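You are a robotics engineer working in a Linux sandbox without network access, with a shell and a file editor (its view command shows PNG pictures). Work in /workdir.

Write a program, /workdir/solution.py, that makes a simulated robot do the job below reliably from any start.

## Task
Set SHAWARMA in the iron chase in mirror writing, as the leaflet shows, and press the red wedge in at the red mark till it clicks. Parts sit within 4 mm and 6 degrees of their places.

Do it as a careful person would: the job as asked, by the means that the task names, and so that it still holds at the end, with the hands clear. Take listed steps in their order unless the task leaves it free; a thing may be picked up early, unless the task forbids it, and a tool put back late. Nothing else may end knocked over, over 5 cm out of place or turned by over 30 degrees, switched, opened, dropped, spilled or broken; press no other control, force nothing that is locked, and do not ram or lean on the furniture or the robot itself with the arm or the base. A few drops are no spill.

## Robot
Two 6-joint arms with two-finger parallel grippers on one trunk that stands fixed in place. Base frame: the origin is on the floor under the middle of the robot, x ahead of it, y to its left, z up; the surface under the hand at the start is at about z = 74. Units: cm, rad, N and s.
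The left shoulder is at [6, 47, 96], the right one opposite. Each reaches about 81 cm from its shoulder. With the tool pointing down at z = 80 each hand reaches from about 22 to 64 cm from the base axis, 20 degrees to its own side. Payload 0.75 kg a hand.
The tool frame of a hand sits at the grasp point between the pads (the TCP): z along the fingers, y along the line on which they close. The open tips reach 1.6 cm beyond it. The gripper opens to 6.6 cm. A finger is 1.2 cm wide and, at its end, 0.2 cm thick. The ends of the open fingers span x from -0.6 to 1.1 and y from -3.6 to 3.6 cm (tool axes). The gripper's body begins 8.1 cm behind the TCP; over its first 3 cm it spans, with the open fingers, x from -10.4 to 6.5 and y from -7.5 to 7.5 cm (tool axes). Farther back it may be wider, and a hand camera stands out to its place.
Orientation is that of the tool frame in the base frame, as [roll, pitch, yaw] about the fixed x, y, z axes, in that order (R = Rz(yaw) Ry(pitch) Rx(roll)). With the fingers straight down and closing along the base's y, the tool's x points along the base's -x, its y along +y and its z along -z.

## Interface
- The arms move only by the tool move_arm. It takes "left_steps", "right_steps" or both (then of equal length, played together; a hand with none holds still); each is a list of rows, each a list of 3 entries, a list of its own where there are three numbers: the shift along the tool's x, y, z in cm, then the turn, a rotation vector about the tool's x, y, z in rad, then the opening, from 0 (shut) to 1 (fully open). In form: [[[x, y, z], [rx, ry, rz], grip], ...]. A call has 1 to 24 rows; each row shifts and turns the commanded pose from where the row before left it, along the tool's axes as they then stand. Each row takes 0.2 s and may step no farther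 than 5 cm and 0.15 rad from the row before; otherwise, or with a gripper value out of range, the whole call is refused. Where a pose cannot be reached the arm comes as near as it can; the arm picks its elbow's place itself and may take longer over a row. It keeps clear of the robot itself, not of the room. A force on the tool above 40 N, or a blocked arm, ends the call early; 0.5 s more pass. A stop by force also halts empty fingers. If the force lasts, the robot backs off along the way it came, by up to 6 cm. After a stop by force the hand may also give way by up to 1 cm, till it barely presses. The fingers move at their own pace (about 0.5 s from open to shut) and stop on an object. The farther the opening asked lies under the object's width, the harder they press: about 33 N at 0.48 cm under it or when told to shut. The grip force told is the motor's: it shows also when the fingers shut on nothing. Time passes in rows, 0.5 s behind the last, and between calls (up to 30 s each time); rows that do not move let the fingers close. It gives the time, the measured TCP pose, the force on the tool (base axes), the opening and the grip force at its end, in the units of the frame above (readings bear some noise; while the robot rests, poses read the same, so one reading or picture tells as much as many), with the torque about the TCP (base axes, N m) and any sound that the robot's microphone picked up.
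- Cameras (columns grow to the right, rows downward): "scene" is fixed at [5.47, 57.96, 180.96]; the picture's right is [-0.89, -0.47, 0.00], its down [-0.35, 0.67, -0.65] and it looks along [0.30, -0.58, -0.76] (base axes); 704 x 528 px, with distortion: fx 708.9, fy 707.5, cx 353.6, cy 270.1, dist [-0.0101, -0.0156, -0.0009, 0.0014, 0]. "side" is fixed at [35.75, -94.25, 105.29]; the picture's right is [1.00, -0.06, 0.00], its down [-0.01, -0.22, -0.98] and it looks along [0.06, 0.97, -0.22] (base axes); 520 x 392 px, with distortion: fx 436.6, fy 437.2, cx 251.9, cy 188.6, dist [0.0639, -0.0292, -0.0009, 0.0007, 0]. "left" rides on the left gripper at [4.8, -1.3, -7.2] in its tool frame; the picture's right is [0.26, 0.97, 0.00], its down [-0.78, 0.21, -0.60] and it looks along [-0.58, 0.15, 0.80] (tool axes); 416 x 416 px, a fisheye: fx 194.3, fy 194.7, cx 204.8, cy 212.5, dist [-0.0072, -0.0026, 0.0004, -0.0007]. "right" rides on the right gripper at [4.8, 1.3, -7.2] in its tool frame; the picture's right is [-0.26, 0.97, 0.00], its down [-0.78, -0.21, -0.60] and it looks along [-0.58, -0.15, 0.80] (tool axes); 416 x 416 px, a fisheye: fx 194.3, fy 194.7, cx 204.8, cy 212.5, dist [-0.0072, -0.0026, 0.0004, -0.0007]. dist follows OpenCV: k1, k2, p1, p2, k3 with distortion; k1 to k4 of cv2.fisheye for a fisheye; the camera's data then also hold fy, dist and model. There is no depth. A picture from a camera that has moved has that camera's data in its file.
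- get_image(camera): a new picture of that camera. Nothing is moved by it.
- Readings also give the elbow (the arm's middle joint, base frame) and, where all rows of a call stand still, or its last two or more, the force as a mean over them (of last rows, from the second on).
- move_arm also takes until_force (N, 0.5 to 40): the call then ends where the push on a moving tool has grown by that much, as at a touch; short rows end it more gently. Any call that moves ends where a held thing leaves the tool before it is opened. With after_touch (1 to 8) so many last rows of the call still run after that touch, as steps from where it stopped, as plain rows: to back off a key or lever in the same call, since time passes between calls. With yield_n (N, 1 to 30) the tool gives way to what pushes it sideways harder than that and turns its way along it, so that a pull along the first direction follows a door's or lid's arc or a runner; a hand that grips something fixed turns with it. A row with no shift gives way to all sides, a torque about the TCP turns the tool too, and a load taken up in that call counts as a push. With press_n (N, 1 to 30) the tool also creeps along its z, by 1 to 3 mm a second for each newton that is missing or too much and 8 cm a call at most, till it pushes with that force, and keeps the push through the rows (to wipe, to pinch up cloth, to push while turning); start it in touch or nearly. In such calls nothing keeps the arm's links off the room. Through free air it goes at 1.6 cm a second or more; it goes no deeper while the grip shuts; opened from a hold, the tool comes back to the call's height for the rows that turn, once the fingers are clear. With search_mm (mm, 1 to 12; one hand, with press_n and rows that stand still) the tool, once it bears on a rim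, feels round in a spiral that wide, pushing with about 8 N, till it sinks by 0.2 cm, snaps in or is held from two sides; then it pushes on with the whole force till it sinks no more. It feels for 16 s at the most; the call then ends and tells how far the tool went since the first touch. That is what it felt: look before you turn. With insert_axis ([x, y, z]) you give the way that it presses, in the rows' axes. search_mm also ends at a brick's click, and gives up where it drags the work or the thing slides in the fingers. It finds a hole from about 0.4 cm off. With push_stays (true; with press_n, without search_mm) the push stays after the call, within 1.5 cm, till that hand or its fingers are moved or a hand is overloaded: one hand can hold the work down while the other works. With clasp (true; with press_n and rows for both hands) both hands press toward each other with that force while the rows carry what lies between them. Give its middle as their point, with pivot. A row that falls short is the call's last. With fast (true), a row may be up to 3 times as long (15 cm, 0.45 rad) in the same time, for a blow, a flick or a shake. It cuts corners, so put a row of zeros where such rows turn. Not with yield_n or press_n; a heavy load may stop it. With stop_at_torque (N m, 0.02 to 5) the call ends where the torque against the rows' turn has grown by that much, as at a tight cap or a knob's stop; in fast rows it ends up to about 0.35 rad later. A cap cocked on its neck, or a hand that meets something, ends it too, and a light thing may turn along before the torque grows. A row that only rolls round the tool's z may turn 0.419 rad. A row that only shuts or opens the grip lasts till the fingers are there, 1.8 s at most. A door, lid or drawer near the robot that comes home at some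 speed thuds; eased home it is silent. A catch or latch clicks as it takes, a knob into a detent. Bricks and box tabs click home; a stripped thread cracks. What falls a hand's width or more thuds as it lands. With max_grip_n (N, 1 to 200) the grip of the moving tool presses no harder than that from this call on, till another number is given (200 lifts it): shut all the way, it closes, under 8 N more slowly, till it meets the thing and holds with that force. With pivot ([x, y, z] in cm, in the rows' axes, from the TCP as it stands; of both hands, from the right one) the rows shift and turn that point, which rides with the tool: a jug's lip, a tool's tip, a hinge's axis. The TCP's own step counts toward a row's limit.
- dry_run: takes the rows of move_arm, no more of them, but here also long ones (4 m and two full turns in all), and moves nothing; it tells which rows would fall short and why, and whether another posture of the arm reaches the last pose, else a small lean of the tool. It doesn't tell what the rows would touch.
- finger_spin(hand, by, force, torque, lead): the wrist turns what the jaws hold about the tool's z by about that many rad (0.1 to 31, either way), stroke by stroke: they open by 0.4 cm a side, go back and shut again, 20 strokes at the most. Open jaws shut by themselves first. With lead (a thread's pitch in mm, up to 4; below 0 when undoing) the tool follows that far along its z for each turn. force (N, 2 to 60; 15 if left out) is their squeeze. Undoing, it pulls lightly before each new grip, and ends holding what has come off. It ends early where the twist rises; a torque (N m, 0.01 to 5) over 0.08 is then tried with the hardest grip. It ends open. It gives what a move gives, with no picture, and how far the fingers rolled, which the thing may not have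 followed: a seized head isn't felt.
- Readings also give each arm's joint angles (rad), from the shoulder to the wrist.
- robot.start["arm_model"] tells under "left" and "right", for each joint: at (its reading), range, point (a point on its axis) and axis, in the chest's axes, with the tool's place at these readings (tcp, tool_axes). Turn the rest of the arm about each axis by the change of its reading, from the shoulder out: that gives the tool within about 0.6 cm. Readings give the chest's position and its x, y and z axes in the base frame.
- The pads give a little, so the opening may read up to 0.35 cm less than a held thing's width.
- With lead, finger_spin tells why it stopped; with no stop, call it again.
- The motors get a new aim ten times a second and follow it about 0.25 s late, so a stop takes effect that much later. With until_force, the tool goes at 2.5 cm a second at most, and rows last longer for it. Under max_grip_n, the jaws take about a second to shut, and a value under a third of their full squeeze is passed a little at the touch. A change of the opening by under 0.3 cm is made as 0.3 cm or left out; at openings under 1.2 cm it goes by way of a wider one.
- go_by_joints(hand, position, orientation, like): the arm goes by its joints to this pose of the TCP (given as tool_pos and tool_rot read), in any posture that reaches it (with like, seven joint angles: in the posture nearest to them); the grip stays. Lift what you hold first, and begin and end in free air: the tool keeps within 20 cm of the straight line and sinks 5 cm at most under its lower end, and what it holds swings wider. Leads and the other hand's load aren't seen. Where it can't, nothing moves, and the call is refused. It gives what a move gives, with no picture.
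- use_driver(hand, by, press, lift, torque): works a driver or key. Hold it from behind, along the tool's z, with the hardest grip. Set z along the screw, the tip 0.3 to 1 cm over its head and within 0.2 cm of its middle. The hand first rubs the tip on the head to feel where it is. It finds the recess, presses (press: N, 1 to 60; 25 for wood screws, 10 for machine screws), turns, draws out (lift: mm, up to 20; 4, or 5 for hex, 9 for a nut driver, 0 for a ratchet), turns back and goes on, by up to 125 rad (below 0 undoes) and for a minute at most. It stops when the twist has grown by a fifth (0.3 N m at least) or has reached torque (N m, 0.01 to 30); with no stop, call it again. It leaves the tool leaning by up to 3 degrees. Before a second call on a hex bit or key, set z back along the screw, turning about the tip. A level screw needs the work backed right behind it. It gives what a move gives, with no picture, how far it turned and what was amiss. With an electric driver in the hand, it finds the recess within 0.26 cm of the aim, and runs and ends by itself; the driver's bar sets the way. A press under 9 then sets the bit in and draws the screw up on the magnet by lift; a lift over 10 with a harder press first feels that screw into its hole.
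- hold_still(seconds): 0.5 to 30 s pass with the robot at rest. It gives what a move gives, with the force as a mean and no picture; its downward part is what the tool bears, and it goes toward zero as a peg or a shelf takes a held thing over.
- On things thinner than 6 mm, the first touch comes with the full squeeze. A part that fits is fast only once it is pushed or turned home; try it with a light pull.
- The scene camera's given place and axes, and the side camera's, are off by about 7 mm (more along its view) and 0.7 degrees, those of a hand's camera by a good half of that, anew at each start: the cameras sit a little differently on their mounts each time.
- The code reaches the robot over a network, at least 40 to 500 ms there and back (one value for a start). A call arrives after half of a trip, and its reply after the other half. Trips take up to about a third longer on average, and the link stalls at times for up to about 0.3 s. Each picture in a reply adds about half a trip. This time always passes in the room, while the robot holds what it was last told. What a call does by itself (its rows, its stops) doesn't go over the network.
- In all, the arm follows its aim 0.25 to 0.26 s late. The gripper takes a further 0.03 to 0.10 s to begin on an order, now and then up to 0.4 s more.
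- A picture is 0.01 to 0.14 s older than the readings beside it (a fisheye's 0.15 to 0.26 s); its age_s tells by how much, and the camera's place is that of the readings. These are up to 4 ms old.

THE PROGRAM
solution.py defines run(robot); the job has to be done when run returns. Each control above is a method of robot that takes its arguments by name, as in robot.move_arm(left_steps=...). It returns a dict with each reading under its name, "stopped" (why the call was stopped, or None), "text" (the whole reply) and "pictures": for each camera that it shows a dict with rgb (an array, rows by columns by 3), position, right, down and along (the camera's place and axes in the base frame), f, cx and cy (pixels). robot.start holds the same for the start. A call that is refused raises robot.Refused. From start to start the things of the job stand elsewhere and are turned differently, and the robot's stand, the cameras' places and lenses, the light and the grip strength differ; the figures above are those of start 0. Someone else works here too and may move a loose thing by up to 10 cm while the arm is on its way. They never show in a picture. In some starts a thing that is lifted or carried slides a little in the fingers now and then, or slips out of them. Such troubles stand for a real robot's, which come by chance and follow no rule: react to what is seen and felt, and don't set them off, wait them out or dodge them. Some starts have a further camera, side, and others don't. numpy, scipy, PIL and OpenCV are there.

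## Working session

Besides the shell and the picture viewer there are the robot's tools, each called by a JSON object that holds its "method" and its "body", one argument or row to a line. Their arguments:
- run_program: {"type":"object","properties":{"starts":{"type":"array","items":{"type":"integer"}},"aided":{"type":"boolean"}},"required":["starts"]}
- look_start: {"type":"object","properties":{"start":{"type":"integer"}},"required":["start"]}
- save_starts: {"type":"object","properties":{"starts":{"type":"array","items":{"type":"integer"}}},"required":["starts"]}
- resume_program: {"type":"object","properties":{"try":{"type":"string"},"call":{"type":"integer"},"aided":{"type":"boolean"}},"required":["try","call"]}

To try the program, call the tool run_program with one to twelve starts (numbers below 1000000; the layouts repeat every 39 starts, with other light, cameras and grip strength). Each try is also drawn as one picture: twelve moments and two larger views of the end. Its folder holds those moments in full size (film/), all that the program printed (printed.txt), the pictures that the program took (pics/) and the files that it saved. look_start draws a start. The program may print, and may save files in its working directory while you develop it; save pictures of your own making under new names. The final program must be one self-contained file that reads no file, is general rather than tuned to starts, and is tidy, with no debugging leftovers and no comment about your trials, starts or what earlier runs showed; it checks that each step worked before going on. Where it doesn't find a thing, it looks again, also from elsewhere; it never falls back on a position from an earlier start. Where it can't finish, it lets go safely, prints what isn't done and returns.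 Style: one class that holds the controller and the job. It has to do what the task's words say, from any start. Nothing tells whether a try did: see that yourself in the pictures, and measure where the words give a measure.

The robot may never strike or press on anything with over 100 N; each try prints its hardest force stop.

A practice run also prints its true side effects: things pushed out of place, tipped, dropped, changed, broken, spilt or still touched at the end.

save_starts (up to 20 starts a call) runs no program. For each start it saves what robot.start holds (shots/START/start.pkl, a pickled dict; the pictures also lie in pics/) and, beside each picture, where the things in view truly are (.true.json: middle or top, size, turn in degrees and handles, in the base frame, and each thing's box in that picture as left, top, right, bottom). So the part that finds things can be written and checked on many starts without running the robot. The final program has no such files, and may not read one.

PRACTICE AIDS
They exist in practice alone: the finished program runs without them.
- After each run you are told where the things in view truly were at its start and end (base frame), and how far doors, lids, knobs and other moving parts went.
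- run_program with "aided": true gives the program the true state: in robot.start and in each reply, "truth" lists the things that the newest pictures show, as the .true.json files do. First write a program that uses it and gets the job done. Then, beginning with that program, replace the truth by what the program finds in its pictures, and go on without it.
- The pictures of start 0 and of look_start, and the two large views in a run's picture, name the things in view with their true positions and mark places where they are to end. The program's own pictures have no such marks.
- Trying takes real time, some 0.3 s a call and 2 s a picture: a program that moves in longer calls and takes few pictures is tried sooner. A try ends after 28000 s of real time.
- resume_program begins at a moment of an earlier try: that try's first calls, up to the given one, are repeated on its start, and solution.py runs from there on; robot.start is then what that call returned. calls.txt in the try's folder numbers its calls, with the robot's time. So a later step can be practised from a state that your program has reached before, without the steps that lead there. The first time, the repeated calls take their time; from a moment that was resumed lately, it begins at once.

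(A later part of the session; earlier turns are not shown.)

```bash
cd /workdir; cat src/2_see.py
```

```text
# Shapes. An edge sample holds its point, its direction, the normals of the faces that meet there and
# its tint: weights on the log colours by which the inside exceeds the outside.

DARK, PALE, WARM = (-0.6, -0.9, -0.3), (0.6, 1.2, 0.3), (2.5, -2.5, 0.0)
GREY, RED = (-2.0, 0.0, 2.0), (1.8, -1.8, 0.0)
HALF_S = [(-0.38, 0.98), (-0.25, 1.1), (0, 1.17), (0.3, 1.05), (0.47, 0.8), (0.5, 0.5), (0.38, 0.2), (0.15, 0.04)]
STROKES = {
    "S": [HALF_S + [(-x, -y) for x, y in HALF_S[::-1]]],
    "H": [[(-0.78, -1.4), (-0.78, 1.4)], [(0.78, -1.4), (0.78, 1.4)], [(-0.78, 0), (0.78, 0)]],
    "A": [[(-0.87, -1.4), (0, 1.4), (0.87, -1.4)], [(-0.6, -0.6), (0.6, -0.6)]],
    "W": [[(-1.28, 1.4), (-0.6, -1.35), (0, 0.93), (0.6, -1.35), (1.28, 1.4)]],
    "R": [[(0.65, -1.4), (0.65, 1.4)], [(-0.03, -0.1), (-0.6, -1.4)],
          [(0.65, 1.18), (0, 1.18), (-0.33, 1.08), (-0.54, 0.84), (-0.6, 0.56), (-0.54, 0.28), (-0.33, 0.04),
           (0, -0.06), (0.65, -0.06)]],
    "M": [[(-1.05, -1.4), (-1.05, 1.4), (0, -0.68), (1.05, 1.4), (1.05, -1.4)]],
    "E": [[(0.42, -1.4), (0.42, 1.4)], [(0.4, 1.18), (-0.43, 1.18)], [(0.4, 0), (-0.3, 0)],
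          [(0.4, -1.18), (-0.43, -1.18)]],
    "N": [[(-0.95, 1.4), (-0.95, -1.4), (0.95, 1.4), (0.95, -1.4)]],
}
FACE_SCALE = 50
SURE = 0.8


def solid(vertices, step, tint):
    """A convex solid: its vertices, its planes and samples of its edges."""
    vertices = np.array(vertices, float)
    planes = np.unique(ConvexHull(vertices).equations.round(5) + 0.0, axis=0)
    touching = abs(vertices @ planes[:, :3].T + planes[:, 3]) < 1e-3
    edges = []
    for i, j in zip(*np.triu_indices(len(planes), 1)):
        ends = vertices[touching[:, i] & touching[:, j]]
        if len(ends) == 2:
            first, second = planes[i, :3], planes[j, :3]
            points = np.linspace(*ends, 2 * max(1, int(norm(ends[1] - ends[0]) / step)) + 1)[1::2]
            edges += [[point, unit(np.cross(first, second)), first, second, tint] for point in points]
    return Record(vertices=vertices, planes=[planes], edges=np.array(edges))


def union(*solids):
    return Record(vertices=np.vstack([s.vertices for s in solids]), planes=sum((s.planes for s in solids), []),
                  edges=np.vstack([s.edges for s in solids]))


def chase_shape(T=pose()):
    return union(solid(carry(T, corners(CHASE)), 0.45, GREY), solid(carry(T, corners(MARK)), 0.5, RED))


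def kit_shape(chase):
    return union(solid(corners(BOARD), 1.0, WARM), chase_shape(chase))


@lru_cache
def type_face(letter):
    """A picture of a block's face that is 1 on the mirrored letter."""
    face = np.zeros((4 * FACE_SCALE + 1,) * 2, np.uint8)
    for stroke in STROKES[letter]:
        cv2.polylines(face, [np.int32(np.round((np.array(stroke) + 2) * FACE_SCALE))], False, 1, int(0.44 * FACE_SCALE))
    face[abs(np.arange(len(face)) / FACE_SCALE - 2) > 1.4] = 0
    return face


def face_pattern(letter, points, blur):
    """The ink at points of a block's face, and which of the points lie on the face."""
    ink = sample(cv2.GaussianBlur(np.float32(type_face(letter)), None, blur * FACE_SCALE), (points + 2) * FACE_SCALE)
    return ink, (abs(points) < half_size(letter)[:2] - 0.05).all(-1)


def half_size(kind):
    """Half the size of a part's body. A part's frame lies in the middle of it, y along its length."""
    return np.array([WIDTH[kind], LENGTH, BODY]) / 2


@lru_cache
def part_shape(kind):
    half = half_size(kind)
    if kind == WEDGE:
        body = [[side * x, y, z] for side in (-1, 1) for y in (-half[1], half[1])
                for x, z in ((0.35, -half[2]), (half[0], 0.1), (half[0], half[2]))]
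        knob = [[-KNOB[0] / 2, -KNOB[1] / 2, half[2] - 0.3], [KNOB[0] / 2, KNOB[1] / 2, WEDGE_TOP - half[2]]]
        return union(solid(body, 0.25, RED), solid(corners(knob), 0.25, RED))
    shape = solid(corners([-half, half]), 0.3, WARM)
    rim = [[point, np.cross(face, a + b), face, -face, PALE] for point, _, a, b, _ in shape.edges for face in (a, b)]
    if kind in STROKES:
        slope = np.gradient(cv2.GaussianBlur(np.float32(type_face(kind)), None, 3))
        for contour in cv2.findContours(type_face(kind), cv2.RETR_LIST, cv2.CHAIN_APPROX_NONE)[0]:
            for u, v in contour[::9, 0]:
                out = -unit(np.array([slope[1][v, u], slope[0][v, u], 0]))
                foot = np.array([u / FACE_SCALE - 2, v / FACE_SCALE - 2, half[2]])
                rim += [[foot + RELIEF * Z, np.cross(Z, out), Z, out, DARK], [foot, np.cross(Z, out), out, -Z, DARK]]
    shape.edges = np.vstack([shape.edges, rim])
    return shape


def finger_shape(opening):
    """The four long edges of the fingers that the hand's camera sees against the room."""
    edges = []
    for side in (-1, 1):
        for ends in ([[1.422, 1.432, -1.246], [0.894, 0.360, 1.315]], [[-0.368, 0.065, 0.957], [-2.398, 0.628, -4.607]]):
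            a, b = (np.array(ends) + Y * opening / 2) * [1, side, 1]
            edges += [[point, side * unit(b - a), -Z, Z, DARK] for point in np.linspace(a, b, 18)]
    return Record(planes=[], edges=np.array(edges))


def outline(shape, eye):
    """Points, directions and tints of the edges that show from the eye."""
    point, along, first, second, tint = shape.edges.transpose(1, 0, 2)
    ray = eye - point
    front = (ray * first).sum(1) > 0
    shown = front != ((ray * second).sum(1) > 0)
    for planes in shape.planes:
        rate = ray @ planes[:, :3].T + 1e-9
        crossing = -(point @ planes[:, :3].T + planes[:, 3] + 0.02) / rate
        shown &= np.where(rate < 0, crossing, 0).max(1) >= np.where(rate > 0, crossing, 1).min(1)
    return point[shown], np.where(front[:, None], along, -along)[shown], tint[shown]


# Pictures

def make_view(picture):
    axes = Rotation.from_matrix(np.c_[picture["right"], picture["down"], picture["along"]]).as_matrix()
    view = Record(image=np.float32(picture["rgb"]), pose=pose(axes, picture["position"]), dist=picture["dist"],
                  focal=np.array([picture["f"], picture["fy"]]), centre=np.array([picture["cx"], picture["cy"]]))
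    rows, columns = np.indices(view.image.shape[:2])
    inside = np.hypot(columns - view.centre[0], rows - view.centre[1]) < 0.485 * len(rows)
    view.clear = np.float32(inside & (rows < 0.875 * len(rows)))
    return view


def project(view, points):
    local = (points - view.pose[:3, 3]) @ view.pose[:3, :3]
    radius = np.hypot(local[..., 0], local[..., 1]) + 1e-9
    angle = np.arctan2(radius, local[..., 2])
    bent = angle * np.polyval([*view.dist[3::-1], 1], np.minimum(angle, 1.4) ** 2)
    return local[..., :2] * (bent / radius)[..., None] * view.focal + view.centre


def sample(image, pixels):
    grid = np.float32(pixels).reshape(len(pixels), -1, 2)
    return cv2.remap(image, grid, None, cv2.INTER_LINEAR).reshape(np.shape(pixels)[:-1] + image.shape[2:])


def shows(view, points):
    return sample(view.clear, project(view, points)) > 0.99


def cover(view, vertices):
    """Marks what a convex solid hides in a view."""
    shares = np.linspace(0, 1, 5)[:, None, None, None]
    points = (shares * vertices[:, None] + (1 - shares) * vertices).reshape(-1, 3)
    hull = cv2.convexHull(np.int32(project(view, points).round()))
    cv2.fillConvexPoly(view.clear, hull, 0)
    cv2.polylines(view.clear, [hull], True, 0, 6)


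def from_above(view, height, middle, radius, scale):
    """A level plane as the view shows it: colours, where they are valid, and the points."""
    points = square(int(radius * scale), 1 / scale) + [middle[0], middle[1], height]
    pixels = project(view, points)
    return sample(view.image, pixels), sample(view.clear, pixels) > 0.99, points


def hues(colours):
    """Log ratios of red to green and of green to blue."""
    logs = np.log(colours + 4)
    return logs[..., 0] - logs[..., 1], logs[..., 1] - logs[..., 2]


def find_edges(view, points, along, tint, reach):
    """For each edge point the best edge across it in the picture: pixel, normal and weight."""
    pixels = project(view, points)
    tangent = unit(project(view, points + 0.01 * along) - pixels)
    normal = tangent[:, ::-1] * [-1, 1]
    steps = np.arange(-reach - 4, reach + 5)
    lines = pixels[:, None] + normal[:, None] * steps[:, None]
    profile = sum(sample(view.image, lines + k * tangent[:, None]) for k in (-1, 0, 1)) / 3
    inner, outer = (profile[:, 1:-7] + profile[:, 2:-6]) / 2, (profile[:, 6:-2] + profile[:, 7:-1]) / 2
    slope = norm(profile[:, 4:-2] - profile[:, 2:-4])
    before, here, after = slope[:, :-2], slope[:, 1:-1], slope[:, 2:]
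    fitting = np.clip(2 * (np.log((inner + 6) / (outer + 6)) * tint[:, None]).sum(2) - 0.7, 0, 1)
    score = fitting * here / (20 + (inner + outer).mean(2) / 2) * (here >= before) * (here > after)
    score *= np.exp(-0.5 * (steps[4:-4] / reach) ** 2) * sample(view.clear, lines[:, 4:-4])
    best = np.arange(len(points)), score.argmax(1)
    fine = 0.5 * (before - after)[best] / ((before - 2 * here + after)[best] - 1e-6)
    offset = steps[4:-4][best[1]] + np.clip(fine, -0.5, 0.5)
    return pixels + normal * offset[:, None], normal, np.clip(score[best] / 0.15, 0, 1) * (score[best] > 0.03)


def align(views, shape, guess, spread, reaches):
    """Fits a shape's pose to the edges in the views. Spread is the guess's covariance, in its own axes."""
    prior = np.linalg.inv(spread)
    fit = Record(pose=guess, weight=prior, found=0, support=0.0)
    for reach in reaches:
        tolerance, matches = 0.3 + 0.3 * reach, []
        for view in views:
            points, along, tint = outline(shape, (inverse(fit.pose) @ view.pose)[:3, 3])
            seen = shows(view, carry(fit.pose, points)) if len(points) else []
            if np.any(seen):
                matches.append((view, points[seen], *find_edges(
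                    view, carry(fit.pose, points[seen]), along[seen] @ fit.pose[:3, :3].T, tint[seen], reach)))
        for _ in range(3):
            fit.weight, pull, hits = prior, prior @ twist_between(fit.pose, guess), [False]
            for view, points, pixels, normal, weight in matches:
                nudged = carry(fit.pose, points + 1e-3 * np.array([0 * X, X, Y, Z])[:, None])
                miss = ((pixels - project(view, nudged)) * normal).sum(2)
                slope = (miss[0] - miss[1:]).T / 1e-3
                J = np.c_[slope, np.cross(points, slope)]
                trust = weight / (tolerance + miss[0] ** 2 / tolerance) ** 2
                fit.weight, pull = fit.weight + J.T @ (J * trust[:, None]), pull + J.T @ (trust * miss[0])
                hits += list((weight > 0.2) & (abs(miss[0]) < 1.2))
            fit.pose = fit.pose @ from_twist(np.linalg.solve(fit.weight, pull))
            fit.found, fit.support = sum(hits), np.mean(hits)
    return fit


def spread_of(*sigmas):
    return np.diag(np.square(sigmas))


def match_plan(evidence, points, plan, yaws):
    """The level pose at which a plan of weighted rectangles agrees best with the evidence, and how well."""
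    step = points[0, 1, 0] - points[0, 0, 0]
    size = int(max(norm(np.abs(box).max(0)) for box, _ in plan) / step) + 1
    padded = np.pad(np.float32(evidence), size)
    results = []
    for yaw in yaws:
        template = np.zeros((2 * size + 1,) * 2, np.float32)
        for box, weight in plan:
            outline_ = corners(box)[[0, 1, 3, 2]] @ turn(2, yaw)[:2, :2].T / step + size
            cv2.fillConvexPoly(template, np.int32(outline_.round()), weight)
        _, score, _, (u, v) = cv2.minMaxLoc(cv2.matchTemplate(padded, template, cv2.TM_CCORR))
        results.append((pose(turn(2, yaw), points[v, u]), score / abs(template).sum()))
    return max(results, key=lambda result: result[1])


def locate_kit(view):
    """The kit's rough pose in the frame of the view's pose, from the brown board round the grey chase."""
    colours, valid, points = from_above(view, TABLE_HEIGHT - TABLE, view.pose[:2, 3], 60, 2)
    brown = np.clip((hues(colours)[0] - 0.12) / 0.08, -1, 1) * valid
    plan = [(BOARD[:, :2] + [[-3], [3]], -1), (BOARD[:, :2], 0.5), (CHASE[:, :2], -2)]
    return match_plan(brown, points, plan, np.arange(-0.7, 0.71, 0.05))


def locate_leaflet(view):
    """The pose of the middle of the leaflet's lower edge, where green table turns into white paper."""
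    colours, valid, points = from_above(view, TABLE, (25, 0), 45, 3)
    u, v = hues(colours)
    paper = np.clip((u - 0.35 * v + 0.12) / 0.06, -1, 1) * (u < 0.12) * valid * (points[..., 0] > BOARD[1, 0])
    plan = [(np.array([[-2, -23], [3, 23]]), -1), (np.array([[0, -21], [3, 21]]), 0.7)]
    return match_plan(paper, points, plan, np.arange(-0.3, 0.31, 0.025))


# Parts

def within(box, points, margin=0.0):
    """Whether points lie over a box."""
    return ((points[..., :2] > box[0, :2] - margin) & (points[..., :2] < box[1, :2] + margin)).all(-1)


def ground(point):
    """The height of what a part over this point would stand on."""
    return next((top for box, top in ((CHANNEL, FLOOR), (CHASE, RIM), (BOARD, 0.0)) if within(box, point)), TABLE)


def settled(kind, T):
    """The nearest pose in which the part lies flat on what is under it."""
    axis = abs(T[2, :3]).argmax()
    up = T[:3, axis] * np.sign(T[2, axis])
    R = Rotation.from_rotvec(unit(np.cross(up, Z)) * np.arccos(min(up[2], 1))).as_matrix() @ T[:3, :3]
    return pose(R, [*T[:2, 3], ground(T[:3, 3]) - (part_shape(kind).vertices @ R[2]).min()])


def likeness(views, letter, T):
    """How much a block's face is like its letter, up to 1, in the views that show it; else None."""
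    points = square(15, 0.12).reshape(-1, 3)
    ink, on_face = face_pattern(letter, points[:, :2], 0.07)
    ink, points = ink[on_face], carry(T, points[on_face] + Z * (BODY + RELIEF) / 2)
    scores = []
    for view in views:
        seen, facing = shows(view, points), unit(view.pose[:3, 3] - points.mean(0)) @ T[:3, 2]
        if seen.mean() > 0.7 and facing > 0.3:
            light = sample(view.image, project(view, points[seen]))[:, 1]
            scores.append((unit(light - light.mean()) @ unit(ink[seen].mean() - ink[seen]), facing))
    return np.average([s for s, _ in scores], weights=[w for _, w in scores]) if scores else None


def track(views, kind, guess, spread=spread_of(0.5, 0.5, 0.5, 0.15, 0.15, 0.15)):
    """The part as it fits the views best near the guess. A score over SURE confirms it."""
    scale = views[-1].focal[0] / norm(guess[:3, 3] - views[-1].pose[:3, 3])
    play = scale * np.sqrt(spread[:3, :3].max())
    fit = align(views, part_shape(kind), guess, spread, (int(0.7 * play) + 2, int(0.3 * play) + 2, 2, 2))
    reading = likeness(views, kind, fit.pose) if kind in STROKES else None
    score = fit.support * (1.1 if kind == WEDGE else 1.5) if reading is None else reading
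    off = twist_between(fit.pose, settled(kind, fit.pose))
    return Record(kind=kind, pose=fit.pose, score=score, read=reading is not None, scale=scale, examined=False,
                  flat=norm(off[:3]) < 0.45 and norm(off[3:]) < 0.14)


def merit(part):
    return part.score + 0.03 * part.flat - (part.kind in BLANKS)


def best_of(parts):
    return max((p for p in parts if p.score > SURE and p.read == (p.kind in STROKES)), key=merit, default=None)


def ink_spots(colours, valid, points):
    """The middles of dark strokes on bright wood."""
    green = cv2.GaussianBlur(colours[..., 1], None, 0.7)
    disc = cv2.getStructuringElement(cv2.MORPH_ELLIPSE, (13, 13))
    around = cv2.morphologyEx(green, cv2.MORPH_CLOSE, disc)
    u, v = hues(colours)
    wood = cv2.blur(np.float32((v > 0.15) & (u > -0.04) | (green > 235)), (13, 13))
    ink = np.clip((0.72 - green / (around + 1)) * 5, 0, 1) * valid * (wood > 0.12) * (u < 0.4)
    density = cv2.GaussianBlur(np.float32(ink), None, 8)
    spots = []
    for row, column in np.argwhere((density == cv2.dilate(density, np.ones((21, 21)))) & (density > 0.13)):
        window = np.s_[max(row - 28, 0):row + 29, max(column - 28, 0):column + 29]
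        spot = points[row, column]
        for _ in range(2):
            weight = ink[window] * (norm(points[window] - spot) < 2.1)
            spot = np.tensordot(weight, points[window]) / weight.sum()
        spots.append(spot)
    return spots


@lru_cache
def letter_bank():
    """Every letter at every turn as a small pattern, with the mask of its face."""
    spins = np.arange(36) * np.pi / 18
    points = square(12, 0.2).reshape(-1, 3) @ turn(2, spins)
    ink, masks = map(np.vstack, zip(*(face_pattern(letter, points[..., :2], 0.13) for letter in STROKES)))
    patterns = unit(masks * ((ink * masks).sum(1, keepdims=True) / masks.sum(1, keepdims=True) - ink))
    return list(product(STROKES, spins)), np.float32(patterns.T), np.float32(masks.T)


def read_letter(views, spot):
    """The block, flat, leaning or on its side, whose letter the last view shows toward the spot; or None."""
    view, (names, patterns, masks) = views[-1], letter_bank()
    eye, guesses = view.pose[:3, 3], []
    green = cv2.GaussianBlur(view.image[..., 1], None, 0.1 * view.focal[0] / norm(spot - eye))
    for tilt, ways, rise in ((0, 1, BODY), (0.5, 6, 2.6), (1.05, 8, 2.0), (np.pi / 2, 16, 1.2)):
        middle = spot + (eye - spot) * (ground(spot) + rise - spot[2]) / (eye - spot)[2]
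        for R in turn(2, np.arange(ways) * 2 * np.pi / ways) @ turn(1, tilt):
            if R[:, 2] @ unit(eye - spot) > 0.3:
                patch = sample(green, project(view, square(17, 0.2) @ R.T + middle))
                windows = np.lib.stride_tricks.sliding_window_view(patch - patch.mean(), (25, 25)).reshape(121, -1)
                variation = windows ** 2 @ masks - (windows @ masks) ** 2 / masks.sum(0)
                scores = windows @ patterns / np.sqrt(variation + 30 * masks.sum(0))
                for first in range(0, len(names), 36):
                    at, i = np.unravel_index(scores[:, first:first + 36].argmax(), (121, 36))
                    letter, spin = names[first + i]
                    on_plane = pose(turn(2, spin), square(5, 0.2).reshape(-1, 3)[at] - Z * (BODY + RELIEF) / 2)
                    guesses.append((scores[at, first + i] - 0.03 * tilt, letter, pose(R, middle) @ on_plane))
    guesses.sort(key=lambda guess: -guess[0])
    return best_of(track(views, letter, T) for score, letter, T in guesses[:6] if score > max(0.62, guesses[0][0] - 0.12))


def patches(mask, points):
    """The outlines of those patches in a mask, seen from above at 10 px a cm, that have a part's size."""
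    mask = cv2.morphologyEx(np.uint8(mask), cv2.MORPH_OPEN, np.ones((7, 7)))
    contours = cv2.findContours(mask, cv2.RETR_EXTERNAL, cv2.CHAIN_APPROX_SIMPLE)[0]
    return [points[c[:, 0, 1], c[:, 0, 0]] for c in contours
            if 300 < cv2.contourArea(c) < 2500 and cv2.minEnclosingCircle(c)[1] < 42]


def red_patches(colours, valid, points):
    u, v = hues(colours)
    return patches((u - 0.6 * v > 0.22) & valid & ~within(MARK, points, 0.3), points)


def pale_patches(colours, valid, points, eye):
    """Bare wood: warm on the green table, or brighter than the board around it."""
    u, v = hues(colours)
    green = cv2.GaussianBlur(colours[..., 1], None, 1)
    bright = green > 1.22 * cv2.morphologyEx(green, cv2.MORPH_OPEN, np.ones((49, 49)))
    on_board = within(BOARD, eye + (points - eye) * eye[2] / (eye[2] - points[..., 2:]), 0.5)
    return patches(valid & (u > -0.03) & (u < 0.4) & ((v > 0.15) | (green > 235)) & (bright | ~on_board), points)


def fit_patch(views, kinds, patch):
    """The part of one of these kinds whose silhouette the last view shows as the patch; or None."""
    eye, guesses = views[-1].pose[:3, 3], []
    ways = turn(2, np.arange(24) * np.pi / 12)
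    tips = [turn(1, a) @ turn(0, b) for a in np.arange(6) * np.pi / 8 for b in (0, 0.4, np.pi / 2)]
    turns = (ways[:, None] @ np.array(tips)).reshape(-1, 3, 3)
    extent = (patch @ ways[:, :, 0].T).max(0)
    for kind in kinds:
        vertices = part_shape(kind).vertices @ turns.transpose(0, 2, 1)
        middle = patch.mean(0) * [1, 1, 0] + (ground(patch.mean(0)) - vertices[..., 2].min(1))[:, None] * Z
        for _ in range(3):
            rays = vertices + middle[:, None] - eye
            miss = extent - ((eye + rays * (patch[0, 2] - eye[2]) / rays[..., 2:]) @ ways[:, :, 0].T).max(1)
            middle = middle + miss @ ways[:, :, 0] / 12
        errors = norm(miss) - 0.15 * (abs(turns[:, 2]).max(1) > 0.999)
        guesses += [(errors[i], kind, pose(turns[i], middle[i])) for i in np.argsort(errors)[:16 // len(kinds)]]
    return best_of(track(views, kind, T) for error, kind, T in guesses if error < 1.6)


def find_parts(views, blanks, near=None):
    """The parts that the last view shows, fitted to all the views. Blanks are blocks whose letter is hidden."""
    eye = views[-1].pose[:3, 3]
    middle, radius = eye, min(1.4 * (eye[2] - BODY), 32)
    if near is not None:
        middle, radius = eye + (near - eye) * (BODY - eye[2]) / (near - eye)[2], 7
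    colours, valid, points = from_above(views[-1], BODY, middle, radius, 10)
    valid &= within(BOARD, points, 14)
    parts = [read_letter(views, spot) for spot in ink_spots(colours, valid, points)]
    parts += [fit_patch(views, [WEDGE], patch) for patch in red_patches(colours, valid, points)]
    parts = sorted(filter(None, parts), key=merit, reverse=True)
    for patch in pale_patches(colours, valid, points, eye) if blanks else []:
        if all(norm(patch.mean(0) - part.pose[:3, 3]) > 3 for part in parts):
            parts += filter(None, [fit_patch(views, BLANKS, patch)])
    return [part for i, part in enumerate(parts) if all(apart(part, other) > 1.6 for other in parts[:i])]


def apart(part, other):
    return norm(part.pose[:3, 3] - other.pose[:3, 3])
```

```bash
cd /workdir; cat src/3_arm.py
```

```text
# Arms. An arm's record holds its readings, its last command and what is known of its errors: where its
# shoulder is (base), joint offsets, sag for each cm of lever, and the tool's own offset.

LAG_MIDDLE = np.array([[0, 1.75, 5.5, 0, -0.3, 0], [0, 0.456, 0, 0.4, 0.4, 0]]) / 1000
LAG_FRICTION = np.array([[2.5, 8.35, 6.5, 4, 3.5, 3.2], [0, 0.225, 0, 0, 0, 0]]) / 1000
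ARM_SPREAD = spread_of(2.5, 2.5, 0.6, 0.02, 0.02, 0.06, *[0.035] * 6, *[3e-4] * 6, *[0.15] * 3, *[0.01] * 3)
ARM_DRIFT = spread_of(*[0] * 18, *[0.02] * 3, *[0.0012] * 3)
DEAD_BAND = np.array([0.6, 1.5, 1.5, 2, 2, 4]) / 1000
REACH = 59.0
DOWN = turn(1, np.pi)
TIP = np.array([0.33, 0, 1.6])
FULL_OPENING, PLAY = 6.6, 1.1


def new_arm(name, side):
    shoulder = shift([6.0, 47.0 * side, 96.0])
    return Record(name=name, side=side, shoulder=shoulder, base=shoulder, offset=np.zeros(6), sag=np.zeros(6),
                  tool=pose(), spread=ARM_SPREAD, mount=None, q=None, seen_at=np.zeros(6), opening=None, force=None,
                  aim=None, grip=1.0, parked=False, trim=np.zeros((2, 6)), held=None, hold=None)


def bent(arm, q):
    return q + arm.offset + arm.sag * levers(q)[:, 2]


def tool_pose(arm, q=None):
    """Where the tool truly is at these joint readings, or now."""
    return arm.base @ links(bent(arm, arm.q if q is None else q))[0] @ arm.tool


def joints_for(arm, T):
    """The joint readings at which the tool truly has this pose."""
    true = solve_joints(inverse(arm.base) @ T @ inverse(arm.tool))
    return true - arm.offset - arm.sag * levers(true - arm.offset)[:, 2]


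def command(arm, q, way):
    """The pose to command so that the joints, moving this way or at rest, come to q despite weight and friction."""
    lever = -levers(q)[:, 2]
    friction = LAG_FRICTION[0] + LAG_FRICTION[1] * abs(lever)
    trim = (arm.trim[0] * (1 + way) + arm.trim[1] * (1 - way)) / 2
    return arm.shoulder @ links(q - LAG_MIDDLE[0] - LAG_MIDDLE[1] * lever + way * friction - trim)[0]


def adjoint(T):
    R = T[:3, :3]
    return np.block([[R, np.cross(np.eye(3), T[:3, 3]) @ R], [0 * R, R]])


def register(arm, view, kit):
    """Fits the view to the kit's edges and corrects the arm's errors by it. Tells how many edge points agree."""
    _, axes, points = links(bent(arm, arm.q))
    joints = adjoint(arm.base) @ np.c_[np.cross(points, axes), axes].T
    tool = tool_pose(arm)
    effect = np.c_[np.eye(6), joints, joints * levers(arm.q)[:, 2], adjoint(tool)]
    arm.spread, arm.seen_at = arm.spread + ARM_DRIFT * min(1, 0.2 + norm(arm.q - arm.seen_at)), arm.q
    spread = effect @ arm.spread @ effect.T
    view.pose = tool @ arm.mount
    fit = align([view], kit, pose(), spread, (6, 3, 2))
    if fit.support < 0.85:
        wider = align([view], kit, pose(), spread, (24, 16, 10, 6, 3, 2))
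        fit = wider if wider.found > fit.found + 8 else fit
    if fit.support < 0.45:
        return 0
    gain = arm.spread @ effect.T @ np.linalg.inv(spread)
    change = gain @ twist_between(fit.pose, pose())
    arm.spread = arm.spread - gain @ (spread - np.linalg.inv(fit.weight)) @ gain.T
    arm.base, arm.tool = from_twist(change[:6]) @ arm.base, arm.tool @ from_twist(change[18:])
    arm.offset, arm.sag = arm.offset + change[6:12], arm.sag + change[12:18]
    arm.base = from_twist(twist_between(inverse(tool) @ fit.pose, inverse(tool_pose(arm)))) @ arm.base
    view.pose = tool_pose(arm) @ arm.mount
    return fit.found


def stretch(arm, tools):
    """The way from the shoulder to the wrist."""
    return tools[..., :3, 3] - HAND * tools[..., :3, 2] - arm.base[:3, 3]


def raised(arm, T, height):
    """The pose lifted to at least this height, and drawn in as far as the arm's length asks."""
    T = shift(Z * max(0, height - T[2, 3])) @ T
    way = stretch(arm, T)
    return shift(-unit(way * [1, 1, 0]) * max(0, norm(way) - REACH)) @ T


def line(start, end, step):
    """Joint angles that take the tool along a straight line, easing in and out."""
    a, b = links(start)[0][:3, 3], links(end)[0][:3, 3]
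    count = int(1.5 * max(norm(b - a) / step, norm(end - start) / 0.13)) + 2
    shares = (1 - np.cos(np.pi * np.arange(1, count + 1) / count)) / 2
    path = [start + share * (end - start) for share in shares]
    exact = solve_joints(np.array([pose(links(q)[0][:3, :3], a + share * (b - a)) for q, share in zip(path, shares)]))
    return list(np.clip(path + (exact - path + np.pi) % (2 * np.pi) - np.pi, *JOINT_RANGE))


def rows_to(start, aims, grip):
    """Rows of move_arm that lead through these commanded poses."""
    rows = []
    for aim in aims:
        step = twist_between(start, aim)
        count = int(max(norm(step[:3]) / 4.9, norm(step[3:]) / 0.148)) + 1
        rows += [[Rotation.from_rotvec(-step[3:] * i / count).apply(step[:3] / count).tolist(),
                  (step[3:] / count).tolist(), grip] for i in range(count)]
        start = aim
    return rows


# Room to move

MAP_SCALE, MAP_CORNER, MAP_SIZE = 5, np.array([-60.0, -90.0]), (900, 600)
LEAFLET_SLOPE, LEAFLET_HALF, LEAFLET_HEIGHT = 1.98, 21.5, 27.0
PLATFORM = np.array([[-30.0, -62.0, 0.0], [18.0, 62.0, 84.0]])


def hand_points(opening):
    """Points on the fingers and points on the rest of the hand, in the tool's frame."""
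    lower, upper = np.array(FINGER[0][:4]), np.array(FINGER[0])[[7, 6, 4, 5]]
    finger = np.vstack([lower + share * (upper - lower) for share in (0, 0.15, 0.35, 0.65, 1)]) + Y * opening / 2
    body = [[-10.4, 2.6, -9.4], [-7, 2.6, -8.1], [-3, 7.5, -8.1], [3, 7.5, -8.1], [6.5, 3.2, -7.2], [6.5, 0, -7.2],
            [-10.4, 0, -9.4], [3, 2.9 + opening / 2, -5], [-10.4, 2.6, -14], [5, 5, -20], [-5, 5, -20]]
    return [np.vstack([points, points * np.array([1, -1, 1])]) for points in (finger, body)]


def height_map(parts, chase, leaflet, robot_frame):
    """The height of all that is in the way, as it is and widened by a margin."""
    def paint(vertices):
        mask = np.zeros(MAP_SIZE, np.uint8)
        cv2.fillConvexPoly(mask, cv2.convexHull(np.int32(((vertices[:, :2] - MAP_CORNER) * MAP_SCALE).round())), 1)
        heights[mask > 0] = np.maximum(heights[mask > 0], vertices[:, 2].max())

    cells = np.dstack(np.indices(MAP_SIZE)[::-1]) / MAP_SCALE + MAP_CORNER
    depth, across = np.moveaxis((cells - leaflet[:2, 3]) @ leaflet[:2, :2], -1, 0)
    heights = np.float32(TABLE + np.clip(depth * LEAFLET_SLOPE, 0, LEAFLET_HEIGHT) * (abs(across) < LEAFLET_HALF))
    for vertices in (corners(BOARD), carry(chase, corners(CHASE)), carry(robot_frame, corners(PLATFORM))):
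        paint(vertices)
    for part in parts:
        paint(carry(part.pose, part_shape(part.kind).vertices) + RELIEF * Z)
    return [cv2.dilate(heights, cv2.getStructuringElement(cv2.MORPH_ELLIPSE, (size, size))) for size in (3, 7, 15)]


def headroom(heights, tools, points):
    """How high the lowest of the tool's points is over what lies under it."""
    points = carry(tools, points)
    cells = np.clip(((points[..., :2] - MAP_CORNER) * MAP_SCALE).round().astype(int), 0, np.array(MAP_SIZE[::-1]) - 1)
    return (points[..., 2] - heights[cells[..., 1], cells[..., 0]]).min(-1)


def effort(arm, tools, opening, room):
    """How awkward each of these tool poses is; infinite where it is out of reach or touches something."""
    cost = np.full(tools.shape[:-2], np.inf)
    near = (tools[..., 2, 2] < -0.6) & (norm(stretch(arm, tools)) < REACH)
    tools = tools[near]
    q = solve_joints(inverse(arm.base) @ tools @ inverse(arm.tool)) - arm.offset
    slack = np.minimum(q - JOINT_RANGE[0], JOINT_RANGE[1] - q).min(-1)
    fingers, body = hand_points(opening)
    free = (headroom(room[0], tools, fingers) > 0.1) & (headroom(room[1], tools, body) > 0.6)
    tight = 2 * (headroom(room[1], tools, fingers) < 0.1) + 2 * (headroom(room[2], tools, body) < 1.5)
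    strain = (np.maximum(norm(stretch(arm, tools)) - 54, 0) / 2.5) ** 2 + (np.arccos(-tools[:, 2, 2].clip(-1)) / 0.55) ** 2
    cost[near] = np.where(free & (slack > 0.1) & (q[:, 4] > 0.35), strain + tight + (slack < 0.25), np.inf)
    return cost


@lru_cache
def grasps(kind):
    """Tool poses in a part's frame, by depth (deep, shallow), closing axis (x, y), angle round it, and side."""
    turns = np.array([[[turn(2, onto) @ turn(1, angle) @ turn(2, side) for side in (0, np.pi)]
                       for angle in np.arange(72) * np.pi / 36] for onto in (np.pi / 2, 0)])
    return np.array([pose(turns, Z * (0.25 if kind == WEDGE else 0)) @ shift(-TIP - back * Z) for back in (0.05, 0.45)])


def grasp_efforts(arms, kind, poses, room, depth=0):
    """The effort of each grasp on a part, by arm, pose of the part, closing axis, angle and side."""
    tools = np.array(poses)[:, None, None, None] @ grasps(kind)[depth]
    return np.array([np.stack([effort(arm, tools[:, axis], 2 * half_size(kind)[axis] + PLAY, room) + 0.5 * (axis == 0)
                               for axis in (0, 1)], 1) for arm in arms])


def leaning(yaws):
    """Turns of a tool that points down or leans any way."""
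    leans = [turn(2, way) @ turn(1, tilt) @ turn(2, -way)
             for tilt in np.arange(1, 9) * 0.1 for way in np.arange(16) * np.pi / 8]
    return np.array([lean @ turn(2, yaw) @ DOWN for lean in [np.eye(3)] + leans for yaw in yaws])
```

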